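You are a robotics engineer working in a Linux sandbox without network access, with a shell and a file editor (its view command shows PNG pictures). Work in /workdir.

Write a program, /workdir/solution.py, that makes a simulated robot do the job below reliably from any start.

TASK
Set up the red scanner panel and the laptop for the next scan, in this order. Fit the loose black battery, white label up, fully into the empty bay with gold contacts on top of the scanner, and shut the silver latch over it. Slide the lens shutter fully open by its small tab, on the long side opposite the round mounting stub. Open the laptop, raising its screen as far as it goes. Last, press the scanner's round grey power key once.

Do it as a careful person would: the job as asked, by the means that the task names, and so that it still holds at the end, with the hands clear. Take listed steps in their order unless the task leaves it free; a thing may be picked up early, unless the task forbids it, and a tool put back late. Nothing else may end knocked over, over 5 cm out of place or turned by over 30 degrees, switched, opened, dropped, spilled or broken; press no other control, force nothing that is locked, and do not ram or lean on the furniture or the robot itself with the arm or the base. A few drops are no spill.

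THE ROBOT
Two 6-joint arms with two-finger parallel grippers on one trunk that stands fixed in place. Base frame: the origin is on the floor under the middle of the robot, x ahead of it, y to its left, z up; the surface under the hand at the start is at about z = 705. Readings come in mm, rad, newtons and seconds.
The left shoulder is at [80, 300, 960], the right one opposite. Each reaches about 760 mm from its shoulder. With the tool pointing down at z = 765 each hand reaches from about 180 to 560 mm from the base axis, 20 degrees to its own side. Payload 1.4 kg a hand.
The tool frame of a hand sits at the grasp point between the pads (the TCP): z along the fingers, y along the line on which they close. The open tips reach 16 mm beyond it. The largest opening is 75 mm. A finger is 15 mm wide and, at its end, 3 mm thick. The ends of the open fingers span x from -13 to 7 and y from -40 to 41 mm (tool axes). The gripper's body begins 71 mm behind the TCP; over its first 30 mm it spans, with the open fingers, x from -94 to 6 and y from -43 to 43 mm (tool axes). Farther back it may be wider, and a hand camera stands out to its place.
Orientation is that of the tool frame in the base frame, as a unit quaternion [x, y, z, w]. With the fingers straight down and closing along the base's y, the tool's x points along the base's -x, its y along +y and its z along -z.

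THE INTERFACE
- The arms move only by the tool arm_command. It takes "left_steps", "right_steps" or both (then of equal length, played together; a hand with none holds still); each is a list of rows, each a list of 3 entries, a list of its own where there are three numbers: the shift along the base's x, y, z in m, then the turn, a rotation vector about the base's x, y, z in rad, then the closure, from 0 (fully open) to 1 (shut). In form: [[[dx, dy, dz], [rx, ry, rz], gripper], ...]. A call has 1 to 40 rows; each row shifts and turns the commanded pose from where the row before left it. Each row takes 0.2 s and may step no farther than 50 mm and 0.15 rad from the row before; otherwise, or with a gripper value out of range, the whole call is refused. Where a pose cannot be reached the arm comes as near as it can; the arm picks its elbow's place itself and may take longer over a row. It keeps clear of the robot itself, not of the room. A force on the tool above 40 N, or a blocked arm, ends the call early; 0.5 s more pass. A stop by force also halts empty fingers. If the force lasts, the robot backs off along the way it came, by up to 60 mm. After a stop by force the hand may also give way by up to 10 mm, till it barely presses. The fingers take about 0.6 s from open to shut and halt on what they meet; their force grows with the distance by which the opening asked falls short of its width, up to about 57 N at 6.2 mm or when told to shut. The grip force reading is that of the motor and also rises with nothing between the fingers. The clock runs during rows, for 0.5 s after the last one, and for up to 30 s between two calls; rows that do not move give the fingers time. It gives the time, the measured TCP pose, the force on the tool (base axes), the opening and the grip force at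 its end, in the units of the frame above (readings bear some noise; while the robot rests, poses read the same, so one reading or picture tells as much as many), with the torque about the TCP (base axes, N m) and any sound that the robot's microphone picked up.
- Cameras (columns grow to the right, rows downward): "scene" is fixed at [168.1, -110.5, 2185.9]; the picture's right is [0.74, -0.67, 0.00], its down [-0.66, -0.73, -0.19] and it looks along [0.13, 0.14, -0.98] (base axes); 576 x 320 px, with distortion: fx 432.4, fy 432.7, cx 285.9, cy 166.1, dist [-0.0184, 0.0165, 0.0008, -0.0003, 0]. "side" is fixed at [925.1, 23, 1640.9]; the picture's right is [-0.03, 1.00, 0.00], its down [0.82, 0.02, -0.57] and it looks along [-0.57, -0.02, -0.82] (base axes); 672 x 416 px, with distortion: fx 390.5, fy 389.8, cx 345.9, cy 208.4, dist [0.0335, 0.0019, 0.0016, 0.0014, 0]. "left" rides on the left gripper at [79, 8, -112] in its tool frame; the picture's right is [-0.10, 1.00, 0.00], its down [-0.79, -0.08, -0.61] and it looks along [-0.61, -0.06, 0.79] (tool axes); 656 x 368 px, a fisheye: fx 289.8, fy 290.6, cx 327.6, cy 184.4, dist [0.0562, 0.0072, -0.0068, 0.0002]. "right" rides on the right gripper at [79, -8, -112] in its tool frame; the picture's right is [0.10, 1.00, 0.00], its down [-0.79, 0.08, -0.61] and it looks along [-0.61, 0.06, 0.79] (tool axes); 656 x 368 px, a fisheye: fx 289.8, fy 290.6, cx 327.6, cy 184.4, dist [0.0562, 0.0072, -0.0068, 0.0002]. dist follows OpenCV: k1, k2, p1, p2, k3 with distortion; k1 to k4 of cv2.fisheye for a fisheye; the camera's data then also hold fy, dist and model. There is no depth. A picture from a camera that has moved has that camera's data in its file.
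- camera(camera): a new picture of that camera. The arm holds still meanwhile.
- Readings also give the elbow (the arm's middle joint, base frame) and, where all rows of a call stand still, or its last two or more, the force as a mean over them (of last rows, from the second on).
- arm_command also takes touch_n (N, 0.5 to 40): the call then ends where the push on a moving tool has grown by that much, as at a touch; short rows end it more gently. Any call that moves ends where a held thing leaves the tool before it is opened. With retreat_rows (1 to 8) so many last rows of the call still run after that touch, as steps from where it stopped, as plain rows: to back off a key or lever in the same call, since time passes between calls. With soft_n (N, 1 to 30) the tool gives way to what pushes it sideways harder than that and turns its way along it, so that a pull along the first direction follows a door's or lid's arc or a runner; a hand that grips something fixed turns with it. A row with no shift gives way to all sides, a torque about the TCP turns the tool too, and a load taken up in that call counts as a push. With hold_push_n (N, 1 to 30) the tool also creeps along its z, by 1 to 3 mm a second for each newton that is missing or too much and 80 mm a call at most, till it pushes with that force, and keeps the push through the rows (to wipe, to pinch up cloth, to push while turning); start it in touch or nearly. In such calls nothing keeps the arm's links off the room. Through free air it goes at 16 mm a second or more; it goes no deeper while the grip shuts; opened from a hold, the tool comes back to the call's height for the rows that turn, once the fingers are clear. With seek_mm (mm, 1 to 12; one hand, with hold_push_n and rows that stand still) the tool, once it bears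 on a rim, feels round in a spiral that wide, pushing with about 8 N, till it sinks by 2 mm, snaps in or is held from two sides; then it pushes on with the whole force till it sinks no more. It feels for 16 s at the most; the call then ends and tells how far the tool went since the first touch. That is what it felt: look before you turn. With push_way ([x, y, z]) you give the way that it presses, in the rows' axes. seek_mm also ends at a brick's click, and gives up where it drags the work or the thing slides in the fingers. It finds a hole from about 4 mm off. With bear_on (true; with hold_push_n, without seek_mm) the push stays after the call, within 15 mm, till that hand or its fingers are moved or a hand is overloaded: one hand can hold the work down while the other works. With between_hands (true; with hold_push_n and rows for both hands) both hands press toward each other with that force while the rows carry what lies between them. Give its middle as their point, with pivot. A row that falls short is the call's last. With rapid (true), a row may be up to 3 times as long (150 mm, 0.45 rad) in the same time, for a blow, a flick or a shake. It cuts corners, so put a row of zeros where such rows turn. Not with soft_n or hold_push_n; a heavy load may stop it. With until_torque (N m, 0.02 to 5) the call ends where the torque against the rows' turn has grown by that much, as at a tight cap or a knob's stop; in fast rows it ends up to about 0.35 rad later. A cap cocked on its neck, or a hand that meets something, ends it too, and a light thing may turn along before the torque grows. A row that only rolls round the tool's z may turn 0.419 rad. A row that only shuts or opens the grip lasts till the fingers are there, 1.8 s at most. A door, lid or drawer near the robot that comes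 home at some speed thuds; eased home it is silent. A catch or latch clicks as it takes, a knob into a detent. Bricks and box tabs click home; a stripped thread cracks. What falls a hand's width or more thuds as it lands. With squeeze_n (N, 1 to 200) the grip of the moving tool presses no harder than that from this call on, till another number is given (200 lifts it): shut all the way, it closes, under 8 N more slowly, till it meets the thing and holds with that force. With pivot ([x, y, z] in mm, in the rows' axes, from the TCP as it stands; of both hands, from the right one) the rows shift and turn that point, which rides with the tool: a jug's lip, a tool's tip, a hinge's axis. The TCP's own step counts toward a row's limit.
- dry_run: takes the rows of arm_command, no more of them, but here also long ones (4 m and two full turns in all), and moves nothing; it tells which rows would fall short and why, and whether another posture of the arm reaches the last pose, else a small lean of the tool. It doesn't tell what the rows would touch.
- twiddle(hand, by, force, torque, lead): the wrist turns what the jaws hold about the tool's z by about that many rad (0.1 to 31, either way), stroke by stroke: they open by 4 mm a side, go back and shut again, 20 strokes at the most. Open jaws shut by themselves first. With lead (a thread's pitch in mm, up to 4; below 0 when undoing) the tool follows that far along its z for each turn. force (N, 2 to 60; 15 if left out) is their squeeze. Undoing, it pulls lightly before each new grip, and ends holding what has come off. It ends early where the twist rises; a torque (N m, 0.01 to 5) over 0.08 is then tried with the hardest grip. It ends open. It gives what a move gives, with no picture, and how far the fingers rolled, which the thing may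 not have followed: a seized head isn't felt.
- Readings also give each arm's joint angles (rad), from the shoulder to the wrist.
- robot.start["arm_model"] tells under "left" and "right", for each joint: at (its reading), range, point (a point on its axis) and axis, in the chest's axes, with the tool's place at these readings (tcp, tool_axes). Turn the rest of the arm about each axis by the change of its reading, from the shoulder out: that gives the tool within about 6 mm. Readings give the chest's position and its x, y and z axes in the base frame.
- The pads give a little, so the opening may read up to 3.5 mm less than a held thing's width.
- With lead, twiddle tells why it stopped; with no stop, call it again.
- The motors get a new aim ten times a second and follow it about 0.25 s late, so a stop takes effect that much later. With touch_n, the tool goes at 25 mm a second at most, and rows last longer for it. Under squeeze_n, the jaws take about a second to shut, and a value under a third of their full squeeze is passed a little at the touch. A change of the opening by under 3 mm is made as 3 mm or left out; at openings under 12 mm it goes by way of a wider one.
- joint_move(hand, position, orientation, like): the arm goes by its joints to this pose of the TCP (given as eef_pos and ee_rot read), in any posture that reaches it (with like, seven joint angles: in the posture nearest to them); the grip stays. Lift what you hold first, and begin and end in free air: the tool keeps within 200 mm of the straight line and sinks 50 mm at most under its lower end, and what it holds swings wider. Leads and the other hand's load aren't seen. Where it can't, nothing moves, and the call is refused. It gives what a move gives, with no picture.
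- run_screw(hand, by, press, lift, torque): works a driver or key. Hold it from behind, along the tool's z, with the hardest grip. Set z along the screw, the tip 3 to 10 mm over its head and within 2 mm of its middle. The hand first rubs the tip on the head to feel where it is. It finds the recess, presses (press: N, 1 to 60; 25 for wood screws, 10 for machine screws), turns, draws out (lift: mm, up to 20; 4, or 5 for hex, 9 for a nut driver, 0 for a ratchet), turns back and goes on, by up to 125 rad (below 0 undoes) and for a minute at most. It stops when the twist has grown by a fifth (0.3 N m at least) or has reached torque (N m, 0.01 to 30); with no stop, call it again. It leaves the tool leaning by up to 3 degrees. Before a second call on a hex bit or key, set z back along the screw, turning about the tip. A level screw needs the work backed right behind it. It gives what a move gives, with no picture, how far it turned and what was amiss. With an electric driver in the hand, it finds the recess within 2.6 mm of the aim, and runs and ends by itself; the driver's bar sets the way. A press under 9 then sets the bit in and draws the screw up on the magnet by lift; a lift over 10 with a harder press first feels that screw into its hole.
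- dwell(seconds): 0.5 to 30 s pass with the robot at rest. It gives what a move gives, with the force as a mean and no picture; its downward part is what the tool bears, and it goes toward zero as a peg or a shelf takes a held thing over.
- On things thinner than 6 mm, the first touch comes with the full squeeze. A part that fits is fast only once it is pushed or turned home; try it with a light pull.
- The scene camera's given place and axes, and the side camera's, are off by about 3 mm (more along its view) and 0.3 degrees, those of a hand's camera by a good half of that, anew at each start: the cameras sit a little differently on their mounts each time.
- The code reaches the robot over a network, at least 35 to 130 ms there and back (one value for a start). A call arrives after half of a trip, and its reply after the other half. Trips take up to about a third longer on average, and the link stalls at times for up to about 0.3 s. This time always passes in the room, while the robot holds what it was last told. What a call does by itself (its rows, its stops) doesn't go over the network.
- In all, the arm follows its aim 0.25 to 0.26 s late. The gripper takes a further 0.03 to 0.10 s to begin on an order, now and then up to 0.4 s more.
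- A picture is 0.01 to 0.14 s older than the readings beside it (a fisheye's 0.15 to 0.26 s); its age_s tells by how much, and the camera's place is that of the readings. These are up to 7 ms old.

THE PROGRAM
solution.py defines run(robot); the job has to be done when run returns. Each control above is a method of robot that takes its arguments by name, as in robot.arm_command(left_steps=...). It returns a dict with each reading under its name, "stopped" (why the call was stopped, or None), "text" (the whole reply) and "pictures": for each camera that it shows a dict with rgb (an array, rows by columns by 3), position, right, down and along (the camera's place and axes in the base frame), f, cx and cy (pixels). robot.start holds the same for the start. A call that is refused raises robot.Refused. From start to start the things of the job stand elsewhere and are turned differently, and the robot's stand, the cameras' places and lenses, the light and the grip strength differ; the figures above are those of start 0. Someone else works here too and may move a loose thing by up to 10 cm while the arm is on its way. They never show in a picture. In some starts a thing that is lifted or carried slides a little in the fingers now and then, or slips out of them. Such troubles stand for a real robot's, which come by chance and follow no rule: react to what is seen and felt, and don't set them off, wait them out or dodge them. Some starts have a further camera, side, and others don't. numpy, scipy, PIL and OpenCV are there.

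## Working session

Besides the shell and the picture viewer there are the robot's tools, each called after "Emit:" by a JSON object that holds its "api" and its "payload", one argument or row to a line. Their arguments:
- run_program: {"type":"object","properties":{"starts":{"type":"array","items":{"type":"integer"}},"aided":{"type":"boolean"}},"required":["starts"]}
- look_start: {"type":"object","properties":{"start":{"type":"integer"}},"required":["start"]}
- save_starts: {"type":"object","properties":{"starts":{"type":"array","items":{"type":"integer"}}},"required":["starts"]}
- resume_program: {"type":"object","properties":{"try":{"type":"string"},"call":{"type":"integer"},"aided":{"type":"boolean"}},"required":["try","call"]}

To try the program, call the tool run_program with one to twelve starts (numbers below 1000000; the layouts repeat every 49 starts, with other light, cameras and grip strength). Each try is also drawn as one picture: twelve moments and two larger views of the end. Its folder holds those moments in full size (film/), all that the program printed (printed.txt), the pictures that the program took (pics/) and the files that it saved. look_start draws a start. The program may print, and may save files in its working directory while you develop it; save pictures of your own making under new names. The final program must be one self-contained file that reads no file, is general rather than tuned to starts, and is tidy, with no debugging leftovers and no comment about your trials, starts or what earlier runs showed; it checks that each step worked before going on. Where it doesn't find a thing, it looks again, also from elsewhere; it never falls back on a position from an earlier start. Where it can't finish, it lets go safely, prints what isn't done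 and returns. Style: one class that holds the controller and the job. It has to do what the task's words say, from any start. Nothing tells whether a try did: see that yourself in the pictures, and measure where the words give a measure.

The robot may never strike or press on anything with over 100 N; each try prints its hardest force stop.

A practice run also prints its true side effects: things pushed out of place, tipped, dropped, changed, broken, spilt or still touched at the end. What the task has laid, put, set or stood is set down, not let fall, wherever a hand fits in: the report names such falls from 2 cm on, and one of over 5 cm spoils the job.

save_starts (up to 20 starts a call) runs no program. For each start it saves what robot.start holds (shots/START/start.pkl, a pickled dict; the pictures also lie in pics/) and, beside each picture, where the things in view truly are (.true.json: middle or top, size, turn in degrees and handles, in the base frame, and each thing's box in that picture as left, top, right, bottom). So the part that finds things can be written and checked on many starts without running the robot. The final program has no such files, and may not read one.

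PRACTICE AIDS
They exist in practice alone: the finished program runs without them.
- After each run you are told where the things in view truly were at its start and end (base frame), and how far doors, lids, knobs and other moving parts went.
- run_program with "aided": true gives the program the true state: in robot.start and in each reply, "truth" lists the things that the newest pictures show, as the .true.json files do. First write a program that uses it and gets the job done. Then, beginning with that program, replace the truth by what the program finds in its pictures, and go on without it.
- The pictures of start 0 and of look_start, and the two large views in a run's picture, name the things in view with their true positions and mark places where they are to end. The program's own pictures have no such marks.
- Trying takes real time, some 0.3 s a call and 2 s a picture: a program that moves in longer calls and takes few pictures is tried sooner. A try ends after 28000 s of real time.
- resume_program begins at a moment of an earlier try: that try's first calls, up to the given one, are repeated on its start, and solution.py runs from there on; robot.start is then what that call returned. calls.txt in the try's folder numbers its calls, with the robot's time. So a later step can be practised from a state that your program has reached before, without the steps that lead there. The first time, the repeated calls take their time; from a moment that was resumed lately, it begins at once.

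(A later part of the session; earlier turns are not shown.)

```bash
cd /workdir && ls && wc -l src/*.py && cat exp/e25.py && cat tools/build.sh
```

```text
__pycache__
exp
pics
runs
shots
solution.py
src
src_bak_1130
start0
tools
v
   348 src/10_geometry.py
   207 src/20_vision.py
   318 src/30_filter.py
   260 src/40_motion.py
   119 src/50_find.py
   287 src/60_battery.py
   133 src/70_controls.py
    94 src/75_laptop.py
   166 src/80_drag.py
    50 src/90_job.py
  1982 total
def run(robot): guarded(robot, job)
def dip2(side, inward, along, height, tilted):
    corner = np.array([19 * side, 42, 0])
    tilt = turn('x', -4 * DEG * tilted) @ turn('y', 7 * DEG * side * tilted)
    return BAY @ at(corner + [-side * inward, -along, height]) @ tilt @ at(-corner)
def trials(j, hand):
    rng = np.random.default_rng(1); R = {}
    off = np.eye(4)
    tool = lambda *d: j.holding_at(j.frame('scanner') @ off @ dipped(*d))
    tool2 = lambda *d: j.holding_at(j.frame('scanner') @ off @ dip2(*d))
    j.travel(hand, shift(z=45) @ tool(1, 5, 0, 0)); j.see_held(hand)
    paths = np.array([[tool2(side, 4, 0, 12, 1), tool2(side, 0, 0, 5, 1)] for side in (1, -1)])
    scores = np.maximum(j.rate(hand, paths, j.width(hand), ('rim', 'strip', 'post', 'bar')), j.joint_room(hand, backward(hand, paths)).min(1) - 9)
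    side = (1, -1)[scores.argmax()]
    S = j.frame('scanner')[:3, :3]
    print('side', side, scores.round(1), 'eye', carry(inverse(j.frame('scanner')), carry(j.tool(hand), CAMERA[:3, 3])).round(), 'soft', softness(hand, j.joints(hand), S.T).round(1))
    pos = lambda: ' '.join('%.1f' % v for v in j.rel(j.frame('scanner') @ BAY, j.frame('battery'))[:5])
    try:
      for r in range(5):
        off = shift(*rng.normal(0, 1.0, 3) * (r > 0))
        for name in ('force', 'pos', 'old')[:3 if r < 3 else 2]:
            if name == 'old':
                j.settle(hand, tool(side, 4, 15, 1), 2, 2); ScanSetup.see_held(j, hand)
                j.settle(hand, tool(side, 4, 11, 1), 1.5, 3)
                j.heard, sag = '', j.aim[hand] - j.read_joints(hand)
                j.settle(hand, tool(side, 4, 1.5, 1), 2.5, 2, pace=6); a = b = pos()
                j.move(hand, tool(side, -8, 2, 1), tool(side, -6, -2, 0), tool(side, 0, -8, 0), pace=6)
            else:
                j.settle(hand, tool2(side, 4, -3, 15, 1), 2, 2); j.see_held(hand)
                j.settle(hand, tool2(side, 4, 3.5, 11, 1), 1.5, 3)
                j.heard, sag = '', j.aim[hand] - j.read_joints(hand)
                j.settle(hand, tool2(side, 4, 3.5, 1.5, 1), 2.5, 2, pace=6); a = b = pos()
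                if name == 'pos':
                    j.move(hand, tool2(side, -9, -8, 2, 1), tool2(side, -7, -6, -2, 0), tool2(side, 0, 0, -8, 0), pace=6)
                else:
                    push, start = j.give(hand, S @ [4.5 * side, 4.5, 0]), None
                    for k, (dip, share) in enumerate((((-2, -2, 2, 1), 1), ((-1, -1, -2, 0), -0.3), ((0, 0, -8, 0), -0.7))):
                        goal = tool2(side, *dip)
                        j.play(hand, j.aims(hand, [goal], start, share * push), 6, still=0); start = goal
                        if k == 0: b = pos()
            c = pos()
            for force in (8, 8):
                if 'snap' not in j.heard and j.in_bay()[1] < 5: j.play(hand, [j.aim[hand] + j.give(hand, -force * UP)], 8)
            ok = 'snap' in j.heard
            j.relax(hand); j.doubt('scanner', NUDGED)
            if not ok or r == 0: j.see_held(hand)
            R[name] = R.get(name, '') + ('.' if ok else 'X')
            print('T', name, off[:3, 3].round(1), 'OK' if ok else '--', '[%s] [%s] [%s] [%s]' % (a, b, c, pos()))
            j.play(hand, [j.read_joints(hand) + sag], 10, still=0)
            for _ in range(3):
                j.move(hand, shift(z=14) @ j.tool(hand), pace=8)
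                if j.in_bay()[1] > 8: break
            j.doubt('scanner', NUDGED); j.doubt('battery', [0.2, 1, 1, 0.03, 0.01, 0.01])
    finally:
        for k, v in R.items(): print('SUM', k, v)
    raise Over
def job(j):
    j.insert = lambda hand: trials(j, hand)
    j.attempt(j.survey)
    try: j.attempt(j.fit_battery)
    except Over: pass
#!/bin/bash
# build.sh [experiment]: concatenates src/*.py (and the debug class plus an experiment) into solution.py
cd /workdir; cat src/*.py | grep -v '^ *self\.note(' > tools/sol.py
if [ -n "$1" ]; then cat src/*.py tools/dbg.py $1 > solution.py; else cp tools/sol.py solution.py; fi
python3 -m py_compile solution.py
```

```bash
cd /workdir && cat src/60_battery.py && cat tools/dbg.py
```

```text
    # ------------------------------------------------------------------------ battery

    def faces(self):
        """Which face of the battery may be up: once it has been moved, it may be tipped."""
        return ['label'] if self.taken_from is None else ['label', *ROLLS]

    def see_battery(self, view, near, radius=140):
        """Finds the battery near a point; a sure match of any face goes before a doubtful one."""
        floors = (TABLE + RED_TOP, TABLE) if near[2] > TABLE + 55 else (TABLE, TABLE + RED_TOP)
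        self.face = next((face for strict in (0.25, 0) for face in self.faces() for floor in floors
                          if self.detect(view, face, near[:2], radius, floor, strict=strict)), None)
        if self.face == 'label':
            self.read_label(view)
        return self.face

    def read_label(self, view):
        """Tells which way round the battery lies by its label, whose upper line holds most of the ink."""
        pixels = project(view, carry(inverse(self.camera_frame(view)) @ self.frame('battery'), LABEL)).reshape(24, -1, 2)
        light, shown = sample(view['planes'][LIGHT], pixels), (sample(view['free'], pixels) > 0.9).all(0)
        ink = (1 - light / (cv2.morphologyEx(light, cv2.MORPH_CLOSE, np.ones((9, 9))) + 1e-3)) * shown
        if ink[13:22, 4:-4].mean() > ink[2:11, 4:-4].mean() + 0.005:
            self.anchor['battery'] = self.anchor['battery'] @ turn('z', np.pi)
            signs = np.ones(len(self.state))
            signs[SLOT['battery']] = -1, -1, 1, -1, -1, 1
            self.state, self.spread = self.state * signs, self.spread * np.outer(signs, signs)

    def battery_places(self):
        """Where to look for the battery: where it was, where a fixed camera shows its like, and then all over."""
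        if 'battery' in self.anchor:
            yield carry(self.frame('battery'), [0, 0, 32])
        for hand in SIDE:
            self.park(hand)
        for view in [self.look(camera) for camera in self.fixed_cameras]:
            for face in self.faces():
                if self.detect(view, face, (400, 50), 420):
                    yield carry(self.frame('battery'), [0, 0, 32])
        yield carry(self.frame('scanner'), [20, 0, 100])
        yield from LOOKOUTS

    def find_battery(self):
        eye = None
        for point in self.battery_places():
            view = self.inspect(point, distances=(215, 255) if eye is None else (255, 320), shun=eye)
            self.correct(view, 'scanner')
            if self.see_battery(view, point, 140 if eye is None else 200):
                return
            eye = self.camera_frame(view)[:3, 3]
        raise RuntimeError('the battery is not to be seen')

    def stops(self, spot, shares=(0,)):
        """Free places for the battery on top of the scanner, and on the table by shares of the way to the laptop."""
        x, y, yaw = grid((25, 45, 70), (-100, -30, 105), np.arange(0, 360, 45) * DEG)
        yaws = heading(spot) + np.arange(0, 360, 45 if len(shares) < 2 else 20) * DEG
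        way = (self.frame('laptop') @ MIDDLE['laptop'] - spot)[:2, 3]
        stops = [self.frame('scanner') @ shift(x, y, RED_TOP) @ turn('z', yaw)]
        stops += [shift(*spot[:2, 3] + share * way, TABLE) @ turn('z', yaws) for share in shares]
        stops = np.concatenate(stops)
        return stops[self.room_around('battery', stops) > 10]

    def plan_chain(self, goals, scores, final):
        """The hand, the grasp and the goal of the first carry of the best chain that ends where final is finite.

        The scores are those of the grasps at the battery's place and then at each of the goals.
        """
        ease = np.array([(np.minimum(row, scores[1:]) - self.grasp_cost).max((1, 2)) for row in scores])
        choices = direct = np.minimum(ease, final)
        for _ in range(3):
            choices = np.maximum(direct, np.minimum(ease + 8, choices[1:].max(1)) - 7)
        goal = choices[0].argmax()
        carries = np.minimum(scores[0], scores[1 + goal]) - self.grasp_cost
        hand, grasp = np.unravel_index(carries.argmax(), carries.shape)
        return (list(SIDE)[hand], grasp, goals[goal]) if np.isfinite(choices[0, goal]) else None

    def plan_carry(self):
        """The next carry on the way to the bay: to the bay itself (None), or to a stop for a better grasp."""
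        battery, scanner, stops = self.frame('battery'), self.frame('scanner'), []
        scores = self.grasp_scores([battery, scanner @ BAY])
        dips = scanner @ np.array([[dipped(side, 0, 5, 1)] for side in (1, -1)]) @ GRASPS
        scores[1][np.array([self.joint_room(hand, backward(hand, dips)).max(0) < 0.04 for hand in SIDE])] = -np.inf
        if not np.isfinite(scores.max((1, 2))).all():
            return None
        if (scores.min(0) - self.grasp_cost).max() < 6:
            stops = self.stops(battery)
            scores = np.concatenate([scores, self.grasp_scores(stops)])
        return self.plan_chain([None, *stops], scores, [np.inf] + [-np.inf] * len(stops))

    def plan_stow(self, shares=()):
        """A carry that lays the battery down at any of its stops."""
        stops = self.stops(self.frame('battery'), shares)
        return self.plan_chain(stops, self.grasp_scores([self.frame('battery'), *stops]), np.inf)

    def plan_righting(self):
        """A carry toward standing a tipped battery on its end, such that it can then be taken from another side."""
        stops = self.stops(self.frame('battery'), TABLE_STOPS)
        scores = self.grasp_scores([self.frame('battery'), *stops])
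        ends = np.concatenate([stops @ shift(z=42) @ turn('x', side * np.pi / 2) @ shift(z=-15) for side in (1, -1)])
        onward = np.max([self.grasp_scores(rolled(ends, angle)) for angle in ROLLS[self.face]], 0)
        worth = np.minimum(onward, scores.max(0)).max((1, 2)) - 3 * is_up(ends)
        ends, worth = ends[worth > -np.inf], worth[worth > -np.inf]
        return self.plan_chain([*stops, *ends], np.array([*scores, *self.grasp_scores(ends)]),
                               [-np.inf] * len(stops) + list(worth))

    def grasp_scores(self, places):
        """The scores of all grasps of the battery, by place, hand and grasp."""
        scores = []
        for pose in places:
            paths = shift(z=np.linspace(0, hover_height(pose), 3)) @ (pose @ GRASPS)[:, None]
            touch = ('battery', 'rim', 'strip', 'scanner') if is_up(pose) else ('battery',)
            scores.append([self.rate(hand, paths, GAPE, touch, {'battery': pose}, 1.0) for hand in SIDE])
        return np.array(scores)

    def follow_battery(self, view):
        """Corrects the battery's place by a hand that hovers over it; searches for it if it is not there."""
        self.correct(view, 'scanner')
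        self.doubt('battery', [2, 2, 0, 0, 0, 0.03] if self.face != 'end' else [1, 0, 1, 0, 0.02, 0])
        if self.face == 'end':
            self.correct(view, 'back')
        elif not self.correct(view, self.face, share=0.85 if self.face == 'label' else 0.6, least=20):
            self.see_battery(view, self.frame('battery')[:3, 3])
        elif self.face == 'label':
            self.read_label(view)

    def pick(self, hand, index):
        """Takes the battery with one of the grasps; False if it is not seen where the plan took it to be."""
        self.calibrate(hand)
        planned, face, grasp = self.frame('battery'), self.face, GRASPS[index]
        heights = (hover_height(planned), 24, 0) if face == 'label' else (hover_height(planned), 0)
        self.travel(hand, shift(z=heights[0]) @ planned @ grasp, GAPE)
        for above, below in zip(heights, heights[1:]):
            self.follow_battery(self.look(hand))
            change = inverse(planned) @ self.frame('battery')
            if self.face != face or norm(change[:2, 3]) > 15 or abs(heading(change)) > 10 * DEG:
                self.grasp_cost[norm(GRASPS[:, :3, 2] - grasp[:3, 2]) < 0.01] += 3 * (not self.face)
                self.move(hand, shift(z=heights[0] - above + 10) @ self.tool(hand))
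                return False
            pose = self.frame('battery') @ grasp
            self.settle(hand, shift(z=above) @ pose, 2.5, 2)
            self.settle(hand, shift(z=below) @ pose, 1.5, 3)
        self.grip(hand, 0)
        if not (33 if face == 'label' else 24) < self.width(hand) < 42:
            raise RuntimeError('the fingers missed the battery')
        self.taken_from = self.frame('battery')
        held = inverse(self.tool(hand) @ inverse(grasp)) @ self.taken_from
        self.place('battery', self.tool(hand) @ inverse(grasp) @ shift(0, *held[1:3, 3]), [1, 2, 2, 0.03, 0.01, 0.01], hand)
        self.move(hand, shift(z=35) @ pose)
        self.see_held(hand)
        return True

    def see_held(self, hand):
        """Measures how the battery sits in the fingers, where it may have slid, and where the scanner is."""
        view = self.look(hand)
        self.doubt('battery', [0.1, 0.4, 0.4, 0.008, 0.002, 0.002])
        if self.face == 'label' and not self.correct(view, 'label', share=0.8):
            self.doubt('battery', [0.3, 5, 5, 0.15, 0.01, 0.01])
            self.correct(view, 'label', share=0.7)
        self.correct(view, 'scanner')

    def held(self):
        """The battery's pose in the tool that holds it."""
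        return inverse(self.tool(self.holder)) @ self.frame('battery')

    def holding_at(self, pose):
        """The tool pose that puts the held battery at the pose."""
        return pose @ inverse(self.held())

    def let_go(self, hand):
        """Opens the fingers round the battery, which stands on something, and draws them out."""
        self.holder, pose = 'room', self.frame('battery')
        self.place('battery', pose, [2, 2, 2, 0.04, 0.04, 0.04])
        self.relax(hand)
        self.grip(hand, GAPE)
        self.move(hand, shift(z=45) @ self.tool(hand))

    def set_down(self, hand, pose):
        """Sets the held battery down at the pose."""
        offset = inverse(self.frame('scanner')) @ pose
        self.travel(hand, self.holding_at(shift(z=35) @ pose))
        self.see_held(hand)
        pose = self.frame('scanner') @ offset if is_up(pose) else pose
        self.settle(hand, self.holding_at(shift(z=35) @ pose), 2, 1)
        self.move(hand, self.holding_at(shift(z=-12) @ pose), pace=8)
        self.let_go(hand)

    def put_aside(self, hand):
        """Sets the held battery down on the scanner or where it was taken from, whichever is handier."""
        spots = self.stops(self.taken_from)
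        paths = shift(z=np.array([35, 0])) @ self.holding_at(spots)[:, None]
        way = norm((spots - self.frame('battery'))[:, :3, 3])
        index = self.best_path(paths, way / 30, GAPE, [hand], touch=('scanner', 'table'))[1]
        if index is None:
            raise RuntimeError('there is no place to set the battery down')
        self.set_down(hand, spots[index])

    def in_bay(self):
        """How far the battery is from its seat: sideways, upward and by its tilt."""
        seat = inverse(self.frame('scanner') @ BAY) @ self.frame('battery')
        return norm(seat[:2, 3]), seat[2, 3], angle_between(seat[:3, 2], UP)

    def is_seated(self):
        """Whether the battery is seen in its seat, or near it after it was heard to snap in."""
        snapped = 'snap' in self.heard and 'pop' not in self.heard
        return np.less(self.in_bay(), np.multiply((3, 2.5, 3 * DEG), 2 if snapped else 1)).all()

    def insert(self, hand):
        """Dips a corner of the held battery into the bay, slides it to the walls, levels it and presses it home."""
        def tool(*dip):
            return self.holding_at(self.frame('scanner') @ dipped(*dip))

        self.travel(hand, shift(z=45) @ tool(1, 5, 0, 0))
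        self.see_held(hand)
        paths = np.array([[tool(side, 4, 12, 1), tool(side, 0, 5, 1)] for side in (1, -1)])
        scores = np.maximum(self.rate(hand, paths, self.width(hand), ('rim', 'strip', 'post', 'bar')),
                            self.joint_room(hand, backward(hand, paths)).min(1) - 9)
        side = (1, -1)[scores.argmax()]
        for _ in range(4):
            self.settle(hand, tool(side, 4, 15, 1), 2, 2)
            self.see_held(hand)
            self.settle(hand, tool(side, 4, 11, 1), 1.5, 3)
            self.note('hover', False)
            self.heard, sag = '', self.aim[hand] - self.read_joints(hand)
            self.settle(hand, tool(side, 4, 1.5, 1), 2.5, 2, pace=6)
            self.note('down', False)
            self.move(hand, tool(side, -8, 2, 1), tool(side, -6, -2, 0), tool(side, 0, -8, 0), pace=6)
            self.note('in', False)
            for force in (8, 8):
                if 'snap' not in self.heard and self.in_bay()[1] < 5:
                    self.play(hand, [self.aim[hand] + self.give(hand, -force * UP)], 8)
            self.relax(hand)
            self.doubt('scanner', NUDGED)
            self.see_held(hand)
            self.note('end', False)
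            if 'snap' in self.heard or self.is_seated():
                self.let_go(hand)
                return
            self.play(hand, [self.read_joints(hand) + sag], 10, still=0)
            self.move(hand, shift(z=12) @ self.tool(hand), pace=8)
        raise RuntimeError('the battery does not go into the bay')

    def next_carry(self):
        """Plans a carry. A scanner that lies too far off is slid nearer first, with the battery on top of it."""
        if self.face != 'label':
            return self.plan_righting() if self.face in ROLLS else self.plan_stow(TABLE_STOPS)
        if not self.plan_carry():
            if is_up(self.frame('battery')):
                self.place('battery', self.frame('battery'), [2, 2, 1, 0.01, 0.01, 0.04], 'scanner')
            elif self.plan_stow():
                return self.plan_stow()
            self.bring_within_reach('scanner', self.plan_key, self.plan_shutter, self.plan_carry)
        return self.plan_carry()

    def shift_battery(self, hand, goal):
        """Sets the held battery down on its way; if it then stands on its end, chooses the side to take it from."""
        self.set_down(hand, goal)
        if self.face == 'end':
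            self.face = None
        elif goal[2, 2] < 0.5:
            poses = rolled(self.frame('battery') @ shift(z=4 * (self.face == 'flank')), ROLLS[self.face])
            self.face = 'end'
            for pose in poses:
                self.place('battery', pose, [2, 1, 2, 0.01, 0.04, 0.01])
                if self.next_carry():
                    break

    def fit_battery(self):
        if self.holder in SIDE:
            self.put_aside(self.holder)
        self.face = None
        for _ in range(14):
            if not self.face:
                self.find_battery()
            plan = self.next_carry()
            if not plan:
                raise RuntimeError('the battery is out of reach')
            hand, grasp, goal = plan
            if not self.pick(hand, grasp):
                continue
            if goal is not None:
                self.shift_battery(hand, goal)
                continue
            self.insert(hand)
            self.correct(self.look(hand), 'scanner', 'label')
            self.note('left', False)
            if self.is_seated():
                self.place('battery', self.frame('scanner') @ BAY, [0.5] * 3 + [0.005] * 3, 'scanner')
                return True
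        return False


import pickle, time
np.set_printoptions(suppress=True)
class Dbg(ScanSetup):
    def __init__(s, robot):
        s.views = []; s.T = []; s.t0 = time.time()
        if 'scene' not in robot.start['pictures']: robot.start['pictures']['scene'] = None
        s.truth = {}
        class Tap:
            def __getattr__(_, k): return getattr(robot, k)
            def camera(_, **kw):
                r = robot.camera(**kw)
                s.truth.update({t['name']: t for t in r.get('truth') or []}); return r
        super().__init__(Tap())
    def look(s, camera):
        v = super().look(camera)
        s.views.append(dict(pic={k: x for k, x in v.items() if k not in ('planes', 'free')}, **s.snapshot()))
        return v
    def snapshot(s):
        d = {k: x for k, x in s.__dict__.items() if k not in ('robot', 'views', 'T', 't0')}
        d['readings'] = {k: x for k, x in s.readings.items() if k not in ('pictures', 'truth', 'arm_model')}
        return pickle.loads(pickle.dumps(d))
    def correct(s, view, *names, **kw):
        m = s.match(view, *names); ok = super().correct(view, *names, **kw)
        print('  see', len(s.views) - 1, view['name'], names, '%.2f' % m[0], m[1], ok)
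        return ok
    def play(s, hand, *a, **kw):
        ok = super().play(hand, *a, **kw)
        s.T.append((hand, s.readings['t'], s.aim[hand].copy(), s.read[hand].copy(), s.readings[hand + '_ft_force'], s.readings[hand + '_ft_torque'], s.width(hand)))
        extra = [l for l in s.readings['text'].split('\n') if (l.split(':')[0] not in s.readings or 'reach' in l) and l.strip()]
        if extra or not ok: print('  !!', hand, s.readings['t'], s.readings['stopped'], ' | '.join(extra)[:300])
        return ok
    def take_readings(s, r):
        if r.get('heard'): print('  HEARD', r['t'], r['heard'])
        super().take_readings(r)
    def show(s, hand, pose=None, tag=''):
        r = s.readings; o = '%s %s t%.0f' % (tag, hand[0], r['t'])
        if pose is not None: o += ' err %s %s' % (np.round((s.tool(hand) - pose)[:3, 3], 1), np.round(rotation_between(pose, s.tool(hand)) / DEG, 1))
        print(o, 'F', r[hand + '_ft_force'], 'w', r[hand + '_width'], r[hand + '_finger_force'])
    def rel(s, a, b):
        D = inverse(a) @ b
        return np.round(np.r_[D[:3, 3], Rotation.from_matrix(D[:3, :3]).as_rotvec() / DEG], 1)
    def dump(s):
        s.views.append(dict(pic=None, **s.snapshot())); pickle.dump(s.views, open('views.pkl', 'wb')); pickle.dump(s.T, open('calls.pkl', 'wb'))
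    def note(s, tag, see=True, hand=None, pose=None):
        if see is None: return print(tag, 't%.0f' % s.readings['t'])
        if hand: return s.show(hand, pose, tag)
        if see: s.see_held(s.holder); s.show(s.holder)
        print(tag, 'in bay', s.rel(s.frame('scanner') @ BAY, s.frame('battery')))
    def pick(s, hand, index):
        grasp = GRASPS[index]; print('pick', s.face, hand, 'pitch %.0f' % (np.arcsin(-grasp[2, 0]) / DEG), grasp[:3, 3].round(0), 'battery at', s.rel(np.eye(4), s.frame('battery'))); return super().pick(hand, index)
    def set_down(s, hand, pose):
        print('set down at', s.rel(s.frame('scanner'), pose)); return super().set_down(hand, pose)
    def scan(s, view, name, *a):
        ok = super().scan(view, name, *a); m = s.match(view, *a[2:]); T = s.truth
        print('  scan', name, ok, '%.2f %d' % m[:2], 'value %.1f' % (s.value(name) / (1 if name == 'shutter' else DEG)))
        if name == 'lid': print('       laptop', s.rel(np.eye(4), s.frame('laptop') @ shift(-30.3, -137.65))[[0, 1, 5]], *(('TRUE', T['laptop lid']['now'], T['laptop']['centre'][:2], T['laptop']['yaw'], T['laptop']['tilt']) if 'laptop lid' in T else ()))
        return ok
    def detect(s, view, name, *a, **kw):
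        ok = super().detect(view, name, *a, **kw)
        if (name in ('scanner', 'laptop') and not ok) or (name in ROLLS and ok) or (name == 'flank'): print('  detect', view['name'], name, ok)
        return ok
def guarded(robot, job):
    j = Dbg(robot)
    try: job(j)
    except Exception:
        import traceback, sys; traceback.print_exc(file=sys.stdout)
    j.dump(); print('\n' * 2500)
def resumed(robot, run, t, job):
    """goes on from the state kept with the last picture at robot time t"""
    V = pickle.load(open(f'/workdir/runs/{run}/views.pkl', 'rb'))
    d = [d for d in V if abs(d['readings']['t'] - t) < 0.06][0]
    robot.start['pictures'] = {'scene': None}
    j = Dbg(robot); truth = j.truth
    j.__dict__.update({k: x for k, x in d.items() if k != 'pic'}); j.truth = truth
    try: job(j)
    except Exception:
        import traceback, sys; traceback.print_exc(file=sys.stdout)
    j.dump(); print('\n' * 2500)
```

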